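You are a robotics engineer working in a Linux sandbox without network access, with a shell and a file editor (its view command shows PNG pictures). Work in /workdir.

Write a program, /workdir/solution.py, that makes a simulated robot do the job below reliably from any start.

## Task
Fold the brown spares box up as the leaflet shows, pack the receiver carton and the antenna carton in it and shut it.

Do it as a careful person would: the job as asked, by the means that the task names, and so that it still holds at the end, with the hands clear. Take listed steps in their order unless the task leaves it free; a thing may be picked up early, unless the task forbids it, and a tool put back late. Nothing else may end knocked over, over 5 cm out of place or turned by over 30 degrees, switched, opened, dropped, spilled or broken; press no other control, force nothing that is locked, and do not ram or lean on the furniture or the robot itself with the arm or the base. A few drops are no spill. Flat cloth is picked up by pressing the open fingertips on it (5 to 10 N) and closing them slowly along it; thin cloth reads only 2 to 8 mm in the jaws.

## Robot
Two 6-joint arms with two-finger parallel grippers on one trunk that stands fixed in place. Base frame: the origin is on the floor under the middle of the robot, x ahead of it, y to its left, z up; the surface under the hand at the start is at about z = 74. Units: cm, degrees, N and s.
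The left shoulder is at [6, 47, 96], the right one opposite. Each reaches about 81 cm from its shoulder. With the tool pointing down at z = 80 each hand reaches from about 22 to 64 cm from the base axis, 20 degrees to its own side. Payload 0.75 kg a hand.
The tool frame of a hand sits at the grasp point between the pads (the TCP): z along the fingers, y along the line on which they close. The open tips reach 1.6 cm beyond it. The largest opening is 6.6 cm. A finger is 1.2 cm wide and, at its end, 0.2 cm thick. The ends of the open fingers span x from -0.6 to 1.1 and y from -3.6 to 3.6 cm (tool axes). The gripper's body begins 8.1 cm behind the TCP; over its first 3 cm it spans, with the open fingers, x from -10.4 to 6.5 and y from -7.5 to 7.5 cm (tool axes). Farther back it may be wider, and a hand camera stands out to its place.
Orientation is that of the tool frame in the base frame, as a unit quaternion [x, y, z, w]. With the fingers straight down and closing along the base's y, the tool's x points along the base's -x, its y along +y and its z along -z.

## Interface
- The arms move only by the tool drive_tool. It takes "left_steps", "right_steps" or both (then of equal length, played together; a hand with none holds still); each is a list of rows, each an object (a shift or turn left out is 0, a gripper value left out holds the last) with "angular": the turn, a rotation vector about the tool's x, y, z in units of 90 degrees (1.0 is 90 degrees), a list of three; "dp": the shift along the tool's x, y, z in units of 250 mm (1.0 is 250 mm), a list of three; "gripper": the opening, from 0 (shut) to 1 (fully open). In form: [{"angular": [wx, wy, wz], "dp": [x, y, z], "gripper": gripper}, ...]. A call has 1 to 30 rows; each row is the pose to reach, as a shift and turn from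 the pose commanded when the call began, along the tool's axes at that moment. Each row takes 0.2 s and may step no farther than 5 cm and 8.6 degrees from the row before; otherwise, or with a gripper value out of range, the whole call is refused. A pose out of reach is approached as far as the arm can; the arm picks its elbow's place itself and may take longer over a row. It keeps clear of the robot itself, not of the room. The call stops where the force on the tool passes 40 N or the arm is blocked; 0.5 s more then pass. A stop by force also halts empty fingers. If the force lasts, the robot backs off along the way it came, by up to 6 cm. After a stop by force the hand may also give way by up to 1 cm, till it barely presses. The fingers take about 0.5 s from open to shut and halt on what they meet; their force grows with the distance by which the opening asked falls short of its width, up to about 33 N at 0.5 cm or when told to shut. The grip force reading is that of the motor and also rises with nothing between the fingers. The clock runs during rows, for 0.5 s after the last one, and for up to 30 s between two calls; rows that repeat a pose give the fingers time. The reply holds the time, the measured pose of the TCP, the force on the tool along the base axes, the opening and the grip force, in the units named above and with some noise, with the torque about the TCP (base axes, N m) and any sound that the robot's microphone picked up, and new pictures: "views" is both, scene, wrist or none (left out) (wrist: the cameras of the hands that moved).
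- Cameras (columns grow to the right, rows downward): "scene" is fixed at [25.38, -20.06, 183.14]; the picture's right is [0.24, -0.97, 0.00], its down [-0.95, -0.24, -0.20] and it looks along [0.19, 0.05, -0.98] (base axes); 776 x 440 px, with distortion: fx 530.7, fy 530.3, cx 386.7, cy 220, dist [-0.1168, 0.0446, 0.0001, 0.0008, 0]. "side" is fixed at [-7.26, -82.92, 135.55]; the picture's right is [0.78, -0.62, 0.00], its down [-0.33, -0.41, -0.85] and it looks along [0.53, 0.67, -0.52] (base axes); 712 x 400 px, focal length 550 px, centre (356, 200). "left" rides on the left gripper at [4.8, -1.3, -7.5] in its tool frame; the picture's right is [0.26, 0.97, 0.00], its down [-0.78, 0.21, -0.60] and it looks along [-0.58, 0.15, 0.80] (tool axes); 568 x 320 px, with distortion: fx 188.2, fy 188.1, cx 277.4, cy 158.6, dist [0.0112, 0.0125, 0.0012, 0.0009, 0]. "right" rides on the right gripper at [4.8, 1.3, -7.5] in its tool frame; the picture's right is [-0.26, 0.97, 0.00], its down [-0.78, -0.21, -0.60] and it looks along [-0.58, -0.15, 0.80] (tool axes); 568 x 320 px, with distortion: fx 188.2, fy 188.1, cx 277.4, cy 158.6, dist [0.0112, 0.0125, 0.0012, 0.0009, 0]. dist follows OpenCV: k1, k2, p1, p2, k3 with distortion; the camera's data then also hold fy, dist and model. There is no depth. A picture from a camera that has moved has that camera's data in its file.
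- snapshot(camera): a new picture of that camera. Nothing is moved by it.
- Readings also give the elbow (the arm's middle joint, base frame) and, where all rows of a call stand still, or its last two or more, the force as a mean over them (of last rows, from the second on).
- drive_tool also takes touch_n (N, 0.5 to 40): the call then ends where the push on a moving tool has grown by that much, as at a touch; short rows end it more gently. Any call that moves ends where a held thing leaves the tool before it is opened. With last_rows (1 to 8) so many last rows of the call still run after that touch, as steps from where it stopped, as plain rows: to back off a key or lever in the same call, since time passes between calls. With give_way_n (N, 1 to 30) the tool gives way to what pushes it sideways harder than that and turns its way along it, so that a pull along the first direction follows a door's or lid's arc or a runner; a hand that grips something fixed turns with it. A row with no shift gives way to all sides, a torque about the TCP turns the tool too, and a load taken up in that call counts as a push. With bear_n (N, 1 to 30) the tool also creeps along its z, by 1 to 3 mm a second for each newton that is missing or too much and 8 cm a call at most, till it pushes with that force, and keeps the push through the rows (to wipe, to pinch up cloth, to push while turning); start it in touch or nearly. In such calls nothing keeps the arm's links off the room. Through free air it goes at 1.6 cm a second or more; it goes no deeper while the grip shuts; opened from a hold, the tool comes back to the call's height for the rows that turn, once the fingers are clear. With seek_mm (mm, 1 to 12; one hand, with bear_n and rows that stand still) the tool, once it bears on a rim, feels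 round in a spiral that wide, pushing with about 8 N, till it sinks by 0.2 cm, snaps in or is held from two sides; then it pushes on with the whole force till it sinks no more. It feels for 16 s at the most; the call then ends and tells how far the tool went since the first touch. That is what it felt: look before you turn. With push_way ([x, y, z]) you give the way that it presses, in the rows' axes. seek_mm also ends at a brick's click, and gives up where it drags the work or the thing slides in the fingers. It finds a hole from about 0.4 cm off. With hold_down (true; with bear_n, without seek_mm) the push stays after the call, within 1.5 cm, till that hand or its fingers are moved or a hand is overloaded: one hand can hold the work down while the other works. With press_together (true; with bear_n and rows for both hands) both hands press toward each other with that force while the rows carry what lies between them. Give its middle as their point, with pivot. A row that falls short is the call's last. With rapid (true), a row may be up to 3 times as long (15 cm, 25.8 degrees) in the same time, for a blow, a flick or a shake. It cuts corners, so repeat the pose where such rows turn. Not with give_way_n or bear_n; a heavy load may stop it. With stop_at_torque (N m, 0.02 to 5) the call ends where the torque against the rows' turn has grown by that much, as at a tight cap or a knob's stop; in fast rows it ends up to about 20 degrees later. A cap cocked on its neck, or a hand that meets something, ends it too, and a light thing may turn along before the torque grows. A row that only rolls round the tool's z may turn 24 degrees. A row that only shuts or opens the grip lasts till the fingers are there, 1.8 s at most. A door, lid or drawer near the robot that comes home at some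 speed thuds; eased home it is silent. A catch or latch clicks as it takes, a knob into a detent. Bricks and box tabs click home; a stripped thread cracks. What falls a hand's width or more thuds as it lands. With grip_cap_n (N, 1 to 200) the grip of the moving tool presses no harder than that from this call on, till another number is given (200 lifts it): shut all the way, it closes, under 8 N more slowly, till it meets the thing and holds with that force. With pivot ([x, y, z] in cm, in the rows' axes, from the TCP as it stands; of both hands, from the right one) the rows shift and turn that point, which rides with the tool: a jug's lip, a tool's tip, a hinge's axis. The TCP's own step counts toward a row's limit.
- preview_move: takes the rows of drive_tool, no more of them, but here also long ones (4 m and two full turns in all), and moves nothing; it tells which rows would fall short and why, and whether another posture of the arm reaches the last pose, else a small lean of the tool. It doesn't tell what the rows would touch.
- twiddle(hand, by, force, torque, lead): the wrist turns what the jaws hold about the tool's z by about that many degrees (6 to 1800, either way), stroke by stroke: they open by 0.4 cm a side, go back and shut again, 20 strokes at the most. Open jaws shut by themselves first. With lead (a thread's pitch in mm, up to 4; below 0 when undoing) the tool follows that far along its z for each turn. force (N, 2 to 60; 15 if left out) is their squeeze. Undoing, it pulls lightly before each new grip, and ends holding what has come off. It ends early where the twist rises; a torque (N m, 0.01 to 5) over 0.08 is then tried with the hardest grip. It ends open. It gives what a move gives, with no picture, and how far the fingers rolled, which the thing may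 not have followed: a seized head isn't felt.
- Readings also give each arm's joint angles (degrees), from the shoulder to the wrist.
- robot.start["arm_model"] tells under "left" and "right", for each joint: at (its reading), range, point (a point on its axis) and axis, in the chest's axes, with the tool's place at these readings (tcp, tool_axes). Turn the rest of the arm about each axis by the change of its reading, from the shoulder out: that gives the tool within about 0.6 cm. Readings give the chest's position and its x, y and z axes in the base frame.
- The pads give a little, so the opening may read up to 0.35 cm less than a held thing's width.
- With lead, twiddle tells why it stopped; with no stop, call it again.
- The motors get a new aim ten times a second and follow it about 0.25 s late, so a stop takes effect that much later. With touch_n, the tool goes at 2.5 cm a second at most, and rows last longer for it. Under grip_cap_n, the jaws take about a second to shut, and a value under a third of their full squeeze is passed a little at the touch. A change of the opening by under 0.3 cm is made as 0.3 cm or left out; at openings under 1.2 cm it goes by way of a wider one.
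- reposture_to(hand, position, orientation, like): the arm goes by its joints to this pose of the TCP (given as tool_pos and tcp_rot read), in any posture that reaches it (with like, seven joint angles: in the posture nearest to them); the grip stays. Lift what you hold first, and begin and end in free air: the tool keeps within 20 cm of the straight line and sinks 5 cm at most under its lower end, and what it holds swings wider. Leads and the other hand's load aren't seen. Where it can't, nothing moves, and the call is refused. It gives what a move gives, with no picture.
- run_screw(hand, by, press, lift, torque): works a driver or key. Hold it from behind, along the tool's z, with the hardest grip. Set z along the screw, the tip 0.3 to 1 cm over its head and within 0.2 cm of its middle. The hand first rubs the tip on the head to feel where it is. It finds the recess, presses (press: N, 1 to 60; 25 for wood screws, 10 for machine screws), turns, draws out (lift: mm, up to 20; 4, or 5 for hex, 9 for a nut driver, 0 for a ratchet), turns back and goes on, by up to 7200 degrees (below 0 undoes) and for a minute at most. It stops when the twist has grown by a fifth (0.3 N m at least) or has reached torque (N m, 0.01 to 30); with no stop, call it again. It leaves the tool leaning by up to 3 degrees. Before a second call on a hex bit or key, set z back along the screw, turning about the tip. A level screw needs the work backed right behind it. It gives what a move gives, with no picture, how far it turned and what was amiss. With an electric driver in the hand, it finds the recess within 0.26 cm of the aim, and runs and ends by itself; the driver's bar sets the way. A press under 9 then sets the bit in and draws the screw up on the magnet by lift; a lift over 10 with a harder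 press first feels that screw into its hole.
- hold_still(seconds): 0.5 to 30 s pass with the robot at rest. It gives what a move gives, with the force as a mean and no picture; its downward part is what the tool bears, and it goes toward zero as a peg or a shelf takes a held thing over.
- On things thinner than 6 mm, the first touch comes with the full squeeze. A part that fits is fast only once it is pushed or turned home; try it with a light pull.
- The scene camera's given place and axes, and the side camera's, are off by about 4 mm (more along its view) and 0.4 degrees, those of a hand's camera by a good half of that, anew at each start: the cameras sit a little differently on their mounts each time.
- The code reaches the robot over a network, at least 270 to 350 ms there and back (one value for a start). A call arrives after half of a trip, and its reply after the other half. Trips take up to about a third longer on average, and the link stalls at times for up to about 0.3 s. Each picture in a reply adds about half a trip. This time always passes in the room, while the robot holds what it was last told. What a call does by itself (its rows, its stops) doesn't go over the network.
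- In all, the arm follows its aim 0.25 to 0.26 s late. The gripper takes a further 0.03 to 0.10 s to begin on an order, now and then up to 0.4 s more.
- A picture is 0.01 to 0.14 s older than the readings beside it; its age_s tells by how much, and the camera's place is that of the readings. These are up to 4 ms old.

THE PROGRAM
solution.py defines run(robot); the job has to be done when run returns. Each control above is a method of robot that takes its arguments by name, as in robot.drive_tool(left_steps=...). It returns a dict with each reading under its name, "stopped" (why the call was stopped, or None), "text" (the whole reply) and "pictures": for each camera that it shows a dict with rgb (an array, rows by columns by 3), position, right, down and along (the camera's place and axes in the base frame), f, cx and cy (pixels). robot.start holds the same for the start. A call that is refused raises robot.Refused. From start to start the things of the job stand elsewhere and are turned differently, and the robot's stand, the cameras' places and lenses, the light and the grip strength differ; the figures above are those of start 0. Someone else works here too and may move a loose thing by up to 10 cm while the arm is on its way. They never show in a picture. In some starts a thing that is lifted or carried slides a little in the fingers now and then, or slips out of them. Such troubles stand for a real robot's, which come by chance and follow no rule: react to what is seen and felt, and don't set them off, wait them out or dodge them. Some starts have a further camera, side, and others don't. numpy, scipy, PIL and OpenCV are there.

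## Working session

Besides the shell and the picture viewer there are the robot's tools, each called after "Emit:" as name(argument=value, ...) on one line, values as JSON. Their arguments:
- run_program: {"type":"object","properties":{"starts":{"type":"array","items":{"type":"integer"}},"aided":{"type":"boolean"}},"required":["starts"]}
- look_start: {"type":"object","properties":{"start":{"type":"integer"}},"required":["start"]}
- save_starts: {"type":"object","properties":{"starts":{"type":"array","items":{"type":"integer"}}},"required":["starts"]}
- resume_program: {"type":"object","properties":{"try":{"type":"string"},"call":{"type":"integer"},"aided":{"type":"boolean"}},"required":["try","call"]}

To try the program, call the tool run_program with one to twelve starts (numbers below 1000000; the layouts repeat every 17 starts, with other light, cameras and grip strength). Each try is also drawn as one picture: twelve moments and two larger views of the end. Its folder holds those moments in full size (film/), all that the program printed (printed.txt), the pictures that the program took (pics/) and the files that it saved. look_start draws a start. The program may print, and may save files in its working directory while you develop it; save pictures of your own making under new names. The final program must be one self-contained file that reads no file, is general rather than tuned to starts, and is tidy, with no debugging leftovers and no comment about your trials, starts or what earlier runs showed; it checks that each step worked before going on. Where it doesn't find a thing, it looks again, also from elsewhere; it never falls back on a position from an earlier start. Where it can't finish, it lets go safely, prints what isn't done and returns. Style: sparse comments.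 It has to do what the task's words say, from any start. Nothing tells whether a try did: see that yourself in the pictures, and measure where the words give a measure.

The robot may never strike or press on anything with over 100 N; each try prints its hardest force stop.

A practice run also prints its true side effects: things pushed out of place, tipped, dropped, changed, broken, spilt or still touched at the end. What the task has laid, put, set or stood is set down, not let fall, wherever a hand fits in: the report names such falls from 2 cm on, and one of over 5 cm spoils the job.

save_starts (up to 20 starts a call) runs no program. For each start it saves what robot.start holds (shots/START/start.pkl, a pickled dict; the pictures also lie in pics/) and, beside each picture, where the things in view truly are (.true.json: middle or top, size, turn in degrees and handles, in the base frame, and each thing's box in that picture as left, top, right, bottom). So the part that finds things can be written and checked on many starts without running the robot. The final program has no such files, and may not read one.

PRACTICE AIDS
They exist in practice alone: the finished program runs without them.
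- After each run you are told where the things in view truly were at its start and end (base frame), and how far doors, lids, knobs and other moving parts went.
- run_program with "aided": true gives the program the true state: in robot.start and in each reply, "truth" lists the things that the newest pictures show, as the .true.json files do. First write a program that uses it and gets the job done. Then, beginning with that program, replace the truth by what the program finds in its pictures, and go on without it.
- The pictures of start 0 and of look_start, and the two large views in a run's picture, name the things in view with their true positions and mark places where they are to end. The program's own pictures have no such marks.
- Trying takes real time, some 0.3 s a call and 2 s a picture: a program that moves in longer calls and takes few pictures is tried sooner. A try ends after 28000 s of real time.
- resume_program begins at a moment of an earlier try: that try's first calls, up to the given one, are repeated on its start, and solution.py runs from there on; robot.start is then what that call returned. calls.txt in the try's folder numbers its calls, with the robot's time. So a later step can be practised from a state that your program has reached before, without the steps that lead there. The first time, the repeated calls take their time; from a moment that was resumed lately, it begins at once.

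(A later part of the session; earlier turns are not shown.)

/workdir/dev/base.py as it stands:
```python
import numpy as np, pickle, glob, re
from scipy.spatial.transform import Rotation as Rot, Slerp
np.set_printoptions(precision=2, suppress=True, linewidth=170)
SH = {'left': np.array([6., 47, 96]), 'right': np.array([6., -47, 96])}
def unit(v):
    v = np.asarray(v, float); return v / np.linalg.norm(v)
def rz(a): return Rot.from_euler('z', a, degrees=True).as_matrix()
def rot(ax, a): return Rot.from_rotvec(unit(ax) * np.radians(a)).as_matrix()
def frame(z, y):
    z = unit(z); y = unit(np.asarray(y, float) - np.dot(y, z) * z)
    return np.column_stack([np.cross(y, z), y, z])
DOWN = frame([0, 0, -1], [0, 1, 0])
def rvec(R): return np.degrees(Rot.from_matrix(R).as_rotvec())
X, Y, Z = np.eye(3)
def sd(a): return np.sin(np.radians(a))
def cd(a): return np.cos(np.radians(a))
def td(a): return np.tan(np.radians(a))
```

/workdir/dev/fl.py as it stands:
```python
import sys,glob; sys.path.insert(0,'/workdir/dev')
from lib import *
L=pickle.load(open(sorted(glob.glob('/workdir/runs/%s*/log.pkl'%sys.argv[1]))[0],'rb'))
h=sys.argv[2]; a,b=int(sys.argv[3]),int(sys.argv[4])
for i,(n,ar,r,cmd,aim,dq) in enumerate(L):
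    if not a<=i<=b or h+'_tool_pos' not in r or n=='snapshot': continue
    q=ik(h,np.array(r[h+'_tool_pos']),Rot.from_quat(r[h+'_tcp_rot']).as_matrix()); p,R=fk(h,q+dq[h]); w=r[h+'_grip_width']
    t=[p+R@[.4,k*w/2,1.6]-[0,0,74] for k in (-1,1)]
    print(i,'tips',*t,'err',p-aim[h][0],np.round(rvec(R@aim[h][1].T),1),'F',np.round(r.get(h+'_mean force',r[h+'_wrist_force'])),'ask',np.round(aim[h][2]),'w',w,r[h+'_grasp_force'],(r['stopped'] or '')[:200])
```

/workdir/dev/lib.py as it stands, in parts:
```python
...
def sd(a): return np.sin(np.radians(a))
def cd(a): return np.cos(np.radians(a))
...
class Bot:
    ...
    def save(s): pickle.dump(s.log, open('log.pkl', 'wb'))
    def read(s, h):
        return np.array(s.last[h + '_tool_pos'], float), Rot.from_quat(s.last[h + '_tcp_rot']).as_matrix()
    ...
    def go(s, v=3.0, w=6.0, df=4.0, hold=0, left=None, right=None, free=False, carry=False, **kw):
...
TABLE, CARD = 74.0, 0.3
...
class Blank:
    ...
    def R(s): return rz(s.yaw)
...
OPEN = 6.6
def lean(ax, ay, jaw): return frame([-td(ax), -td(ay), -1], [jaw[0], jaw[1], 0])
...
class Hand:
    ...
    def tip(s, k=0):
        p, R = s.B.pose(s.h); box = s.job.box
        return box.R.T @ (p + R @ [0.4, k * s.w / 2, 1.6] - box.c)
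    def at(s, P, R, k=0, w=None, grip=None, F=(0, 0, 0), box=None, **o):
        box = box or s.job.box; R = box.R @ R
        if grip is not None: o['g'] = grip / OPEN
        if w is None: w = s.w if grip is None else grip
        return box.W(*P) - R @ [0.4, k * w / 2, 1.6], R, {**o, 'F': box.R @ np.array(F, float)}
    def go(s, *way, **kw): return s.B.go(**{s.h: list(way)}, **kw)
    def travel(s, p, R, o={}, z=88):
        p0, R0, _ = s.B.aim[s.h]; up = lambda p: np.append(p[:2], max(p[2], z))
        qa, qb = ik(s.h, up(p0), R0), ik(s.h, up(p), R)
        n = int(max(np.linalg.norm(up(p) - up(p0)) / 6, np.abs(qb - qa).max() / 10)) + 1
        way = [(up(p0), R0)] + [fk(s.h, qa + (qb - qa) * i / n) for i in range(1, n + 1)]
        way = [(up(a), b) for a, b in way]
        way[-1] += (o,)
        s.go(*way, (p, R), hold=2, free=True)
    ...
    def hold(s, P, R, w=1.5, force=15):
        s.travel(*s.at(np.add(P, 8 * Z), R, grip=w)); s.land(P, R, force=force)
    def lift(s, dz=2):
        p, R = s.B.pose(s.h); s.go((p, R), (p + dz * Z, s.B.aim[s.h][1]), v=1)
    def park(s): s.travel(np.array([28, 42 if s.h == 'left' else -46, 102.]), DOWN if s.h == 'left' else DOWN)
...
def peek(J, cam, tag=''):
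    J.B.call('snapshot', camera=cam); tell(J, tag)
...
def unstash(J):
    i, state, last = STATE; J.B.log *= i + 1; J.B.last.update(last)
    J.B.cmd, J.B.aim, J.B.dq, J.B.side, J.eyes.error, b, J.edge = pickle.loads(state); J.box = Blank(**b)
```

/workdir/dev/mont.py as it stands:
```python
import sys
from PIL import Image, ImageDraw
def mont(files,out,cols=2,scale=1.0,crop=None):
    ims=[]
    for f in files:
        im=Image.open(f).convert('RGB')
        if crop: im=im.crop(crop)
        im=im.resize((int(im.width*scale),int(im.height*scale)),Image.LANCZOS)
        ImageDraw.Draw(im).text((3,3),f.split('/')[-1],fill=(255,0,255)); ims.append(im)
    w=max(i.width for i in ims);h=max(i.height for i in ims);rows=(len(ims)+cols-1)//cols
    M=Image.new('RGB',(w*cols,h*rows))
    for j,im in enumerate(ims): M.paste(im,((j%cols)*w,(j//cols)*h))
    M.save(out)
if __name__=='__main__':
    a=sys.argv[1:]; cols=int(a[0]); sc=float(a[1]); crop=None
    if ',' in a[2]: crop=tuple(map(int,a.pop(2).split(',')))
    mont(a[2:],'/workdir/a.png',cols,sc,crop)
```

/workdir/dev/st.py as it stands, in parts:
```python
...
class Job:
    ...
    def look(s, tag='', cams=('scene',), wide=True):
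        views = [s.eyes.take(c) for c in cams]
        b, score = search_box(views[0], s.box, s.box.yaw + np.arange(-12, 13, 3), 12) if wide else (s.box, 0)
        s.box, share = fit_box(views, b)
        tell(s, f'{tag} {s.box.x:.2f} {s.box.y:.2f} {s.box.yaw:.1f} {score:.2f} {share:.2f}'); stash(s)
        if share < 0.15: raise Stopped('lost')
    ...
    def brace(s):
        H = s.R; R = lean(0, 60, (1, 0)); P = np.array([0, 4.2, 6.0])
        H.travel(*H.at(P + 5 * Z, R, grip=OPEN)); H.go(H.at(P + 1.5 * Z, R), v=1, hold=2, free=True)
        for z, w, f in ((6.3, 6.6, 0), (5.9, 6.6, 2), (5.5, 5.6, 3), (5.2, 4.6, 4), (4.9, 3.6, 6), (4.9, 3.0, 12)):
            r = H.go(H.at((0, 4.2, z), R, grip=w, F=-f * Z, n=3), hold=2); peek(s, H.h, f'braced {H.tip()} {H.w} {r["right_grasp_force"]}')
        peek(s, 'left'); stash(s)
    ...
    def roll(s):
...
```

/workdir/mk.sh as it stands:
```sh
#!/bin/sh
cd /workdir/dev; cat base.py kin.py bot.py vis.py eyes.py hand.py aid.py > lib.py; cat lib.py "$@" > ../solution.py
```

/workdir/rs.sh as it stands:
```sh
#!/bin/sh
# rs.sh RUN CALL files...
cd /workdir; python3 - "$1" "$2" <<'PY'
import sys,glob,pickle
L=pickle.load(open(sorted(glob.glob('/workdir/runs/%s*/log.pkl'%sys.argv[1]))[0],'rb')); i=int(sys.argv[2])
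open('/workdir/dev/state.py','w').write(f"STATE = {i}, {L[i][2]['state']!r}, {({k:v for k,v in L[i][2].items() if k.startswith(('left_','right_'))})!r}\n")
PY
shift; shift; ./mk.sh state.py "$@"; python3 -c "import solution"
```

```bash
cd /workdir; python3 dev/fl.py 032 right 292 305 | cut -c1-150; f=$(ls runs/032_start10/pics/*right.png); python3 dev/mont.py 2 1.2 $(echo "$f" | sed -n '1p;3p;6p') $(ls runs/032_start10/pics/*left.png | sed -n '4p')
```

```text
292 tips [42.11 -6.74 11.19] [35.54 -6.32 11.17] err [0.18 0.   0.17] [ 0.5 -0.2 -0.4] F [0. 1. 3.] ask [0. 0. 0.] w 6.58 0.1 
293 tips [42.17 -6.71  7.71] [35.61 -6.32  7.69] err [0.26 0.03 0.2 ] [-0.1 -0.1 -0. ] F [-4. -2.  4.] ask [0. 0. 0.] w 6.58 0.0 
294 tips [42.09 -6.74  6.41] [35.52 -6.36  6.38] err [ 0.18 -0.01  0.09] [ 0.2 -0.2  0. ] F [-4. -2.  4.] ask [0. 0. 0.] w 6.58 0.0 
296 tips [42.29 -6.79  5.94] [35.72 -6.35  5.9 ] err [ 0.36 -0.03  0.01] [ 0.3 -0.4 -0.6] F [-0. -1.  3.] ask [ 0.  0. -2.] w 6.58 0.1 
298 tips [41.66 -6.86  5.32] [36.1  -6.5   5.33] err [ 0.25 -0.13 -0.17] [-0.1  0.1 -0.4] F [-3. -3.  6.] ask [ 0.  0. -3.] w 5.57 0.0 
300 tips [41.31 -6.83  5.12] [36.79 -6.49  5.11] err [ 0.4  -0.12 -0.08] [ 0.  -0.1 -0.9] F [-1. -2.  6.] ask [ 0.  0. -4.] w 4.54 0.1 
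302 tips [40.78 -6.77  4.95] [37.24 -6.52  4.95] err [ 0.37 -0.1   0.05] [ 0.2 -0.1 -0.6] F [-3. -3.  9.] ask [ 0.  0. -6.] w 3.55 0.1 
304 tips [40.38 -6.84  4.65] [37.64 -6.65  4.65] err [ 0.37 -0.19 -0.25] [-0.1 -0.1 -0.6] F [ 1. -0. 15.] ask [  0.   0. -12.] w 2.75 0.1 
```

View /workdir/a.png

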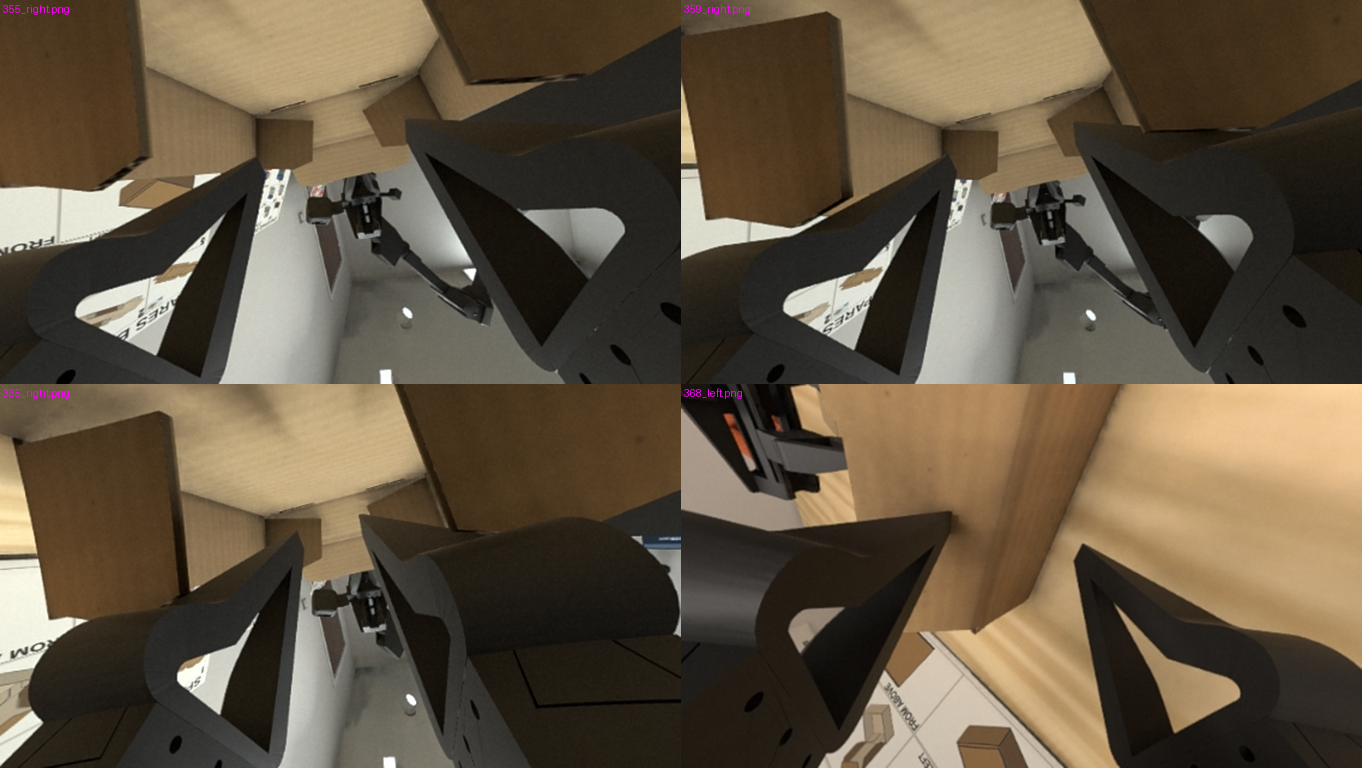

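```bash
cd /workdir
cat > dev/e8.py <<'E'
def over(s, u):
    H = s.R; jaw = (-1, 0); k = -u; R = lean(0, 15, jaw); y = 3
    def way(a, r=4.5): return (u * (8.15 + r * cd(a) + .15 * sd(a)), y, 0.15 + r * sd(a) - .15 * cd(a))
    H.travel(*H.at((u * 11, y, 8), R, k, grip=OPEN)); H.go(H.at((u * 11, y, 4.6), R, k), H.at(way(90), R, k), H.at(way(105), R, k), H.at(way(120), R, k), v=1, hold=1, free=True)
    for a in (135, 142, 148, 154):
        r = H.go(H.at(way(a), R, k, F=-2 * Z), v=.5, hold=3); peek(s, H.h, f'over {H.tip(k) - way(a)} {r["right_mean force"]}')
    H.go(*[H.at(way(a), R, k) for a in (135, 120, 105, 90)], H.at((u * 10.7, y, 4.8), R, k), H.at((u * 10.7, y, 8), R, k), v=1.5); peek(s, H.h, 'rest')
    s.box.fold['side', u] = 88
def run(robot):
    J = Job(robot); L, R = J.L, J.R; unstash(J)
    try:
        L.hold((0, -6, CARD), lean(0, -35, (0, -1)), force=12)
        over(J, 1); over(J, -1); L.lift(); L.park(); R.park(); J.look()
    except Stopped as e: print('STOP', e)
    finally:
        J.B.save()
E
./rs.sh 024 202 st.py e8.py
```

```text
(no output)
```

Emit:
resume_program(try="runs/024_start10", call=202, aided=true)

```text
start 10: the program ran to its end; ended at 588 s after 37 calls; force stops 0; side effects: none; picture: runs/033_start10/film.png
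truly, at the start (base frame, cm): brown spares box middle [40.5, 1.8, 74.1], turned 164.0 degrees; receiver carton middle [33.3, 29.1, 74.8], turned -5.0 degrees; brown spares box inside top [40.5, 1.6, 74.3], turned 164.0 degrees; antenna carton middle [49.5, 30.0, 74.8], turned -103.0 degrees; brown spares box back wall middle [37.4, -9.3, 74.1], turned to -0.0 degrees (shut 90.0, open 0.0); brown spares box right back ear middle [26.9, -6.0, 74.1], turned to 0.0 degrees (shut 90.0, open 0.0); brown spares box right side middle [29.9, 4.8, 74.1], turned to -0.0 degrees (shut 90.0, open 0.0); brown spares box left back ear middle [48.0, -12.1, 74.1], turned to 0.0 degrees (shut 90.0, open 0.0); brown spares box left side middle [51.1, -1.3, 74.1], turned to -0.0 degrees (shut 90.0, open 0.0); brown spares box lid middle [34.3, -19.9, 74.1], turned to 0.0 degrees (shut 90.0, open 0.0); brown spares box right lid wing middle [24.7, -17.5, 74.1], turned to 0.0 degrees (shut 90.0, open 0.0); brown spares box front wall middle [43.7, 12.8, 74.1], turned to -0.0 degrees (shut 90.0, open 0.0); brown spares box right front ear middle [33.1, 15.6, 74.1], turned to -0.0 degrees (shut 90.0, open 0.0); brown spares box wall top middle [44.6, 15.9, 74.1], turned to -0.0 degrees (shut 90.0, open 0.0); brown spares box left lid wing middle [43.8, -23.0, 74.1], turned to 0.0 degrees (shut 90.0, open 0.0); brown spares box left front ear middle [54.2, 9.5, 74.1], turned to -0.0 degrees (shut 90.0, open 0.0)
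truly, at the end (base frame, cm): brown spares box middle [39.0, -1.7, 74.2], turned 176.0 degrees; receiver carton middle [33.3, 29.1, 74.8], turned -5.0 degrees; brown spares box inside top [39.0, -1.9, 74.3], turned 176.0 degrees; antenna carton middle [49.5, 30.0, 74.8], turned -103.0 degrees; brown spares box lid flap middle [36.7, -34.7, 74.2], turned to 0.1 degrees (shut 90.0, open 0.0); brown spares box right lid wing middle [27.5, -23.9, 74.2], turned to 0.3 degrees (shut 90.0, open 0.0); brown spares box lid middle [37.4, -24.2, 74.1], turned to 0.0 degrees (shut 90.0, open 0.0); grey cell spacer middle [54.0, 48.5, 75.0], turned -90.0 degrees; orange t-shirt middle [48.4, -67.2, 78.0], its own corners (two of the hem, then the upper outer ends) [[49.3, -55.4, 74.2], [50.2, -68.3, 74.2], [38.0, -57.1, 74.2], [55.4, -59.9, 74.1]], the middle of its top edge [46.0, -80.5, 74.5], 13% lying open; brown spares box left lid wing middle [47.3, -25.3, 74.2], turned to 0.3 degrees (shut 90.0, open 0.0); brown spares box inner wall middle [40.3, 16.1, 74.2], turned to -0.0 degrees (shut 90.0, open 0.0); brown spares box right front ear middle [31.0, 10.1, 76.9], turned to -7.9 degrees (shut 90.0, open 0.0); brown spares box right back ear middle [29.4, -12.3, 76.9], turned to -7.9 degrees (shut 90.0, open 0.0); brown spares box wall top middle [40.0, 12.9, 74.2], turned to 0.1 degrees (shut 90.0, open 0.0); brown spares box back wall middle [38.2, -13.2, 74.2], turned to -0.0 degrees (shut 90.0, open 0.0); blue pack lid middle [62.7, 48.5, 75.7], turned -90.0 degrees
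truly, parts that move: brown spares box back wall turns from 90 (shut) to 0 (open) degrees: -0 at the start, -0 to -0 on the way, -0 at the end; brown spares box right back ear turns from 90 (shut) to 0 (open) degrees: 0 at the start, -23.3 to 0 on the way, -7.9 at the end; brown spares box right side turns from 90 (shut) to 0 (open) degrees: -0 at the start, -0 to 145.1 on the way, 84.5 at the end; brown spares box left back ear turns from 90 (shut) to 0 (open) degrees: 0 at the start, -9.3 to 0.1 on the way, -0.7 at the end; brown spares box left side turns from 90 (shut) to 0 (open) degrees: -0 at the start, -0 to 139.3 on the way, 81.8 at the end; brown spares box lid turns from 90 (shut) to 0 (open) degrees: 0 at the start, 0 to 0 on the way, 0 at the end; brown spares box right lid wing turns from 90 (shut) to 0 (open) degrees: 0 at the start, 0 to 0.3 on the way, 0.3 at the end; brown spares box front wall turns from 90 (shut) to 0 (open) degrees: -0 at the start, -0 to -0 on the way, 0 at the end
[213] over [ 0.3  -0.28  0.  ] [-5.99, -3.21, 4.9] | 39.1 -1.8 176.0  SN=131 SF=78
[215] over [ 0.37 -0.26  0.1 ] [-8.44, -6.28, 7.19] | 39.1 -1.8 176.0  SN=137 ENf=-5 ENb=-5 SF=78
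[217] over [ 0.42 -0.29  0.25] [-9.61, -8.23, 10.14] | 39.1 -1.8 176.0  SN=142 ENf=-14 ENb=-14 SF=78
[219] over [ 0.46 -0.3   0.45] [-10.98, -9.79, 13.09] | 39.1 -1.8 176.0  SN=145 ENf=-23 ENb=-23 SF=78
[221] rest | 39.1 -1.8 176.0  SN=85 ENb=-8 ENf=-8 SF=78
[225] over [-0.53  0.48 -0.15] [9.89, 5.3, -2.41] | 39.1 -1.8 176.0  SF=134 ENf=-8 SN=84 ENb=-8
[227] over [-0.83  0.49  0.2 ] [8.92, 4.19, 0.67] | 39.1 -1.8 176.0  SF=135 ENf=-8 SN=84 ENb=-8
[229] over [-1.06  0.49  0.53] [6.87, 0.86, 3.82] | 39.1 -1.8 176.0  SF=136 EFf=-3 EFb=-3 ENf=-8 SN=84 ENb=-8
[231] over [-1.17  0.45  0.72] [6.15, 0.11, 8.51] | 39.1 -1.8 176.0  SF=139 EFf=-9 EFb=-9 ENf=-8 SN=84 ENb=-8
[233] rest | 39.1 -1.8 176.0  SF=82 ENf=-8 SN=84 ENb=-8
[239]  38.86 -1.80 175.9 0.69 0.70 | 39.0 -1.7 176.0  ENf=-8 ENb=-8
```

```bash
cd /workdir
python3 - <<'E'
s=open('dev/st.py').read()
s=s.replace("((6.3, 6.6, 0), (5.9, 6.6, 2), (5.5, 5.6, 3), (5.2, 4.6, 4), (4.9, 3.6, 6), (4.9, 3.0, 12))","((5.6, 6.6, 3), (5.2, 6.6, 6), (4.9, 5.8, 7), (4.6, 5.0, 8), (4.3, 4.2, 10), (4.3, 3.6, 14))")
open('dev/st.py','w').write(s)
open('dev/e8.py','w').write('''def run(robot):
    J = Job(robot); L, R = J.L, J.R; unstash(J)
    try:
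        J.roll(); R.lift(); R.park(); L.park()
        J.box.fold.update({k: 90 for k in J.box.fold}, front=90, top=90); J.look()
    except Stopped as e: print('STOP', e)
    finally:
        J.B.save()
''')
E
./rs.sh 032 289 st.py e8.py
```

```text
(no output)
```

Emit:
resume_program(try="runs/032_start10", call=289, aided=true)

```text
start 10: the program ran to its end; ended at 799 s after 42 calls; force stops 0; side effects: spares box front is still touched; spares box inner is still touched; spares box right dust is still touched; picture: runs/034_start10/film.png
truly, at the start (base frame, cm): brown spares box middle [40.5, 1.8, 74.1], turned 164.0 degrees; receiver carton middle [33.3, 29.1, 74.8], turned -5.0 degrees; brown spares box inside top [40.5, 1.6, 74.3], turned 164.0 degrees; antenna carton middle [49.5, 30.0, 74.8], turned -103.0 degrees; brown spares box back wall middle [37.4, -9.3, 74.1], turned to -0.0 degrees (shut 90.0, open 0.0); brown spares box right back ear middle [26.9, -6.0, 74.1], turned to 0.0 degrees (shut 90.0, open 0.0); brown spares box right side middle [29.9, 4.8, 74.1], turned to -0.0 degrees (shut 90.0, open 0.0); brown spares box left back ear middle [48.0, -12.1, 74.1], turned to 0.0 degrees (shut 90.0, open 0.0); brown spares box left side middle [51.1, -1.3, 74.1], turned to -0.0 degrees (shut 90.0, open 0.0); brown spares box lid middle [34.3, -19.9, 74.1], turned to 0.0 degrees (shut 90.0, open 0.0); brown spares box right lid wing middle [24.7, -17.5, 74.1], turned to 0.0 degrees (shut 90.0, open 0.0); brown spares box front wall middle [43.7, 12.8, 74.1], turned to -0.0 degrees (shut 90.0, open 0.0); brown spares box right front ear middle [33.1, 15.6, 74.1], turned to -0.0 degrees (shut 90.0, open 0.0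); brown spares box wall top middle [44.6, 15.9, 74.1], turned to -0.0 degrees (shut 90.0, open 0.0); brown spares box left lid wing middle [43.8, -23.0, 74.1], turned to 0.0 degrees (shut 90.0, open 0.0); brown spares box left front ear middle [54.2, 9.5, 74.1], turned to -0.0 degrees (shut 90.0, open 0.0)
truly, at the end (base frame, cm): brown spares box middle [28.3, 37.6, 92.3], turned -179.0 degrees; receiver carton middle [33.3, 29.1, 74.8], turned -5.0 degrees; brown spares box inside top [28.3, 37.4, 92.4], turned -179.0 degrees; antenna carton middle [49.5, 30.0, 74.8], turned -103.0 degrees; brown spares box wall top middle [27.1, 41.8, 101.8], turned to 82.4 degrees (shut 90.0, open 0.0); brown spares box front wall middle [27.4, 43.5, 99.4], turned to 86.7 degrees (shut 90.0, open 0.0); brown spares box inner wall middle [27.5, 40.3, 99.1], turned to 44.3 degrees (shut 90.0, open 0.0); brown spares box left front ear middle [32.6, 43.2, 99.8], turned to 89.4 degrees (shut 90.0, open 0.0); brown spares box right front ear middle [22.2, 43.0, 98.6], turned to 89.4 degrees (shut 90.0, open 0.0); brown spares box left side middle [36.2, 36.2, 95.7], turned to 88.9 degrees (shut 90.0, open 0.0); brown spares box right side middle [19.9, 35.9, 93.8], turned to 88.9 degrees (shut 90.0, open 0.0); brown spares box left back ear middle [34.1, 28.5, 90.6], turned to 75.4 degrees (shut 90.0, open 0.0); brown spares box right back ear middle [23.5, 28.3, 89.4], turned to 76.7 degrees (shut 90.0, open 0.0); brown spares box back wall middle [29.2, 27.8, 86.3], turned to 1.8 degrees (shut 90.0, open 0.0); brown spares box lid middle [30.1, 18.2, 81.0], turned to 1.7 degrees (shut 90.0, open 0.0); brown spares box left lid wing middle [40.0, 18.1, 82.0], turned to 0.2 degrees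 (shut 90.0, open 0.0)
truly, parts that move: brown spares box back wall turns from 90 (shut) to 0 (open) degrees: -0 at the start, -0 to 11.6 on the way, 1.8 at the end; brown spares box right back ear turns from 90 (shut) to 0 (open) degrees: 0 at the start, 0 to 80.9 on the way, 76.7 at the end; brown spares box right side turns from 90 (shut) to 0 (open) degrees: -0 at the start, -0 to 90 on the way, 88.9 at the end; brown spares box left back ear turns from 90 (shut) to 0 (open) degrees: 0 at the start, 0 to 80.8 on the way, 75.4 at the end; brown spares box left side turns from 90 (shut) to 0 (open) degrees: -0 at the start, -0 to 90 on the way, 88.9 at the end; brown spares box lid turns from 90 (shut) to 0 (open) degrees: 0 at the start, -0.4 to 5 on the way, 1.7 at the end; brown spares box right lid wing turns from 90 (shut) to 0 (open) degrees: 0 at the start, 0 to 0.3 on the way, 0.3 at the end; brown spares box front wall turns from 90 (shut) to 0 (open) degrees: -0 at the start, -0 to 90.5 on the way, 86.7 at the end
[295] braced [-0.19  4.25  5.55] 6.58 0.1 | 39.3 -2.1 176.0  inn=16 ENb=80 EFb=79 fro=39 SN=73 ENf=79 SF=75 EFf=81
[297] braced [-0.51  4.23  5.42] 6.51 0.0 | 39.3 -2.1 176.0  inn=16 EFb=80 ENb=81 fro=39 SF=75 SN=76 ENf=79 EFf=81
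[299] braced [-0.55  4.17  5.25] 5.71 0.0 | 39.3 -2.1 176.0  inn=16 EFb=80 ENb=81 fro=39 SF=77 SN=79 ENf=79 EFf=81
[301] braced [-0.49  4.16  5.  ] 4.86 0.1 | 39.3 -2.0 176.0  inn=16 EFb=80 ENb=81 fro=39 SF=80 SN=82 ENf=79 EFf=81
[303] braced [-0.48  4.14  4.72] 3.98 0.0 | 39.3 -2.0 176.0  inn=16 EFb=81 ENb=81 fro=36 SF=84 SN=86 ENf=80 EFf=81
[305] braced [-0.49  4.2   4.44] 3.36 0.0 | 39.3 -2.0 176.0  inn=16 EFb=80 ENb=80 fro=33 SF=87 SN=89 ENf=84 EFf=81
[306]  | 39.3 -2.0 176.0  inn=16 EFb=80 ENb=80 fro=33 SF=87 SN=89 ENf=84 EFf=81
[308] up | 39.3 -2.0 176.0 t1 top=8 inn=24 fro=90 EFb=80 ENb=80 EFf=90 ENf=90 SF=87 SN=89
[310] 90 [-0.52 -0.33  0.13] 5.95 0.1 | 39.4 -2.0 176.0 t1 top=27 inn=34 fro=90 EFf=90 EFb=79 ENb=80 ENf=90 SF=87 SN=89
[312] 90 [-0.55 -0.13  0.35] 4.78 0.6 | 39.4 -2.0 176.0  top=50 inn=34 fro=90 EFf=90 ENf=90 EFb=78 ENb=79 SF=88 SN=89
  left the tool
[315] 89 [-0.57  0.01  0.52] 3.98 0.1 | 39.4 -2.1 176.0  top=72 inn=36 fro=90 EFf=90 ENf=90 EFb=77 ENb=79 SF=88 SN=88
  left the tool
[318] 89 [-0.53  0.19  0.83] 2.86 0.5 | 39.4 -2.4 176.0  top=95 inn=35 fro=90 EFf=90 ENf=90 EFb=77 ENb=79 SF=90 SN=90
  left the tool
[321] 89 [-0.49  0.25  0.97] 1.98 3.0 | 39.3 -2.5 177.0  top=98 fro=90 inn=59 EFf=90 ENf=90 EFb=77 ENb=79 SF=90 SN=90
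[323] shut 1.89 [-0.48 -7.71  3.34] | 39.3 -2.5 177.0  top=98 inn=61 fro=90 EFf=90 ENf=90 EFb=77 ENb=79 SF=90 SN=90
[325] open 2.46 | 39.4 -2.2 177.0 t1 top=96 inn=56 fro=89 EFf=90 ENf=90 EFb=77 ENb=79 SF=90 SN=90
[331]  49.32 -9.23 176.0 0.15 0.30 | 28.3 37.6 181.0 t33 top=82 fro=87 inn=44 EFf=89 ENf=89 SF=89 SN=89 EFb=75 ENb=77 bac=2 lid=2
```

```bash
cd /workdir; ls; wc -l dev/*.py st.py e8.py; cat mk.sh rs.sh
```

```text
a.png
b.png
dev
m0.png
m1.png
m2.png
mk.sh
pics
rs.sh
runs
shots
solution.py
start0
tab.py
   16 dev/aid.py
   17 dev/base.py
   70 dev/bot.py
   79 dev/bot_old.py
   38 dev/cal.py
   28 dev/cal2.py
   25 dev/e1.py
   31 dev/e2.py
   21 dev/e3.py
   54 dev/e4.py
   31 dev/e5.py
   14 dev/e6.py
   17 dev/e7.py
    8 dev/e8.py
   17 dev/e9.py
  102 dev/eyes.py
    9 dev/fl.py
   38 dev/hand.py
   29 dev/kin.py
  408 dev/lib.py
   17 dev/mont.py
   32 dev/ov.py
   10 dev/rect.py
  126 dev/st.py
    1 dev/state.py
   13 dev/t.py
    6 dev/txt.py
   21 dev/util.py
  136 dev/vis.py
 1414 total
#!/bin/sh
cd /workdir/dev; cat base.py kin.py bot.py vis.py eyes.py hand.py aid.py > lib.py; cat lib.py "$@" > ../solution.py
#!/bin/sh
# rs.sh RUN CALL files...
cd /workdir; python3 - "$1" "$2" <<'PY'
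import sys,glob,pickle
L=pickle.load(open(sorted(glob.glob('/workdir/runs/%s*/log.pkl'%sys.argv[1]))[0],'rb')); i=int(sys.argv[2])
open('/workdir/dev/state.py','w').write(f"STATE = {i}, {L[i][2]['state']!r}, {({k:v for k,v in L[i][2].items() if k.startswith(('left_','right_'))})!r}\n")
PY
shift; shift; ./mk.sh state.py "$@"; python3 -c "import solution"wc: st.py: No such file or directory
wc: e8.py: No such file or directory
```

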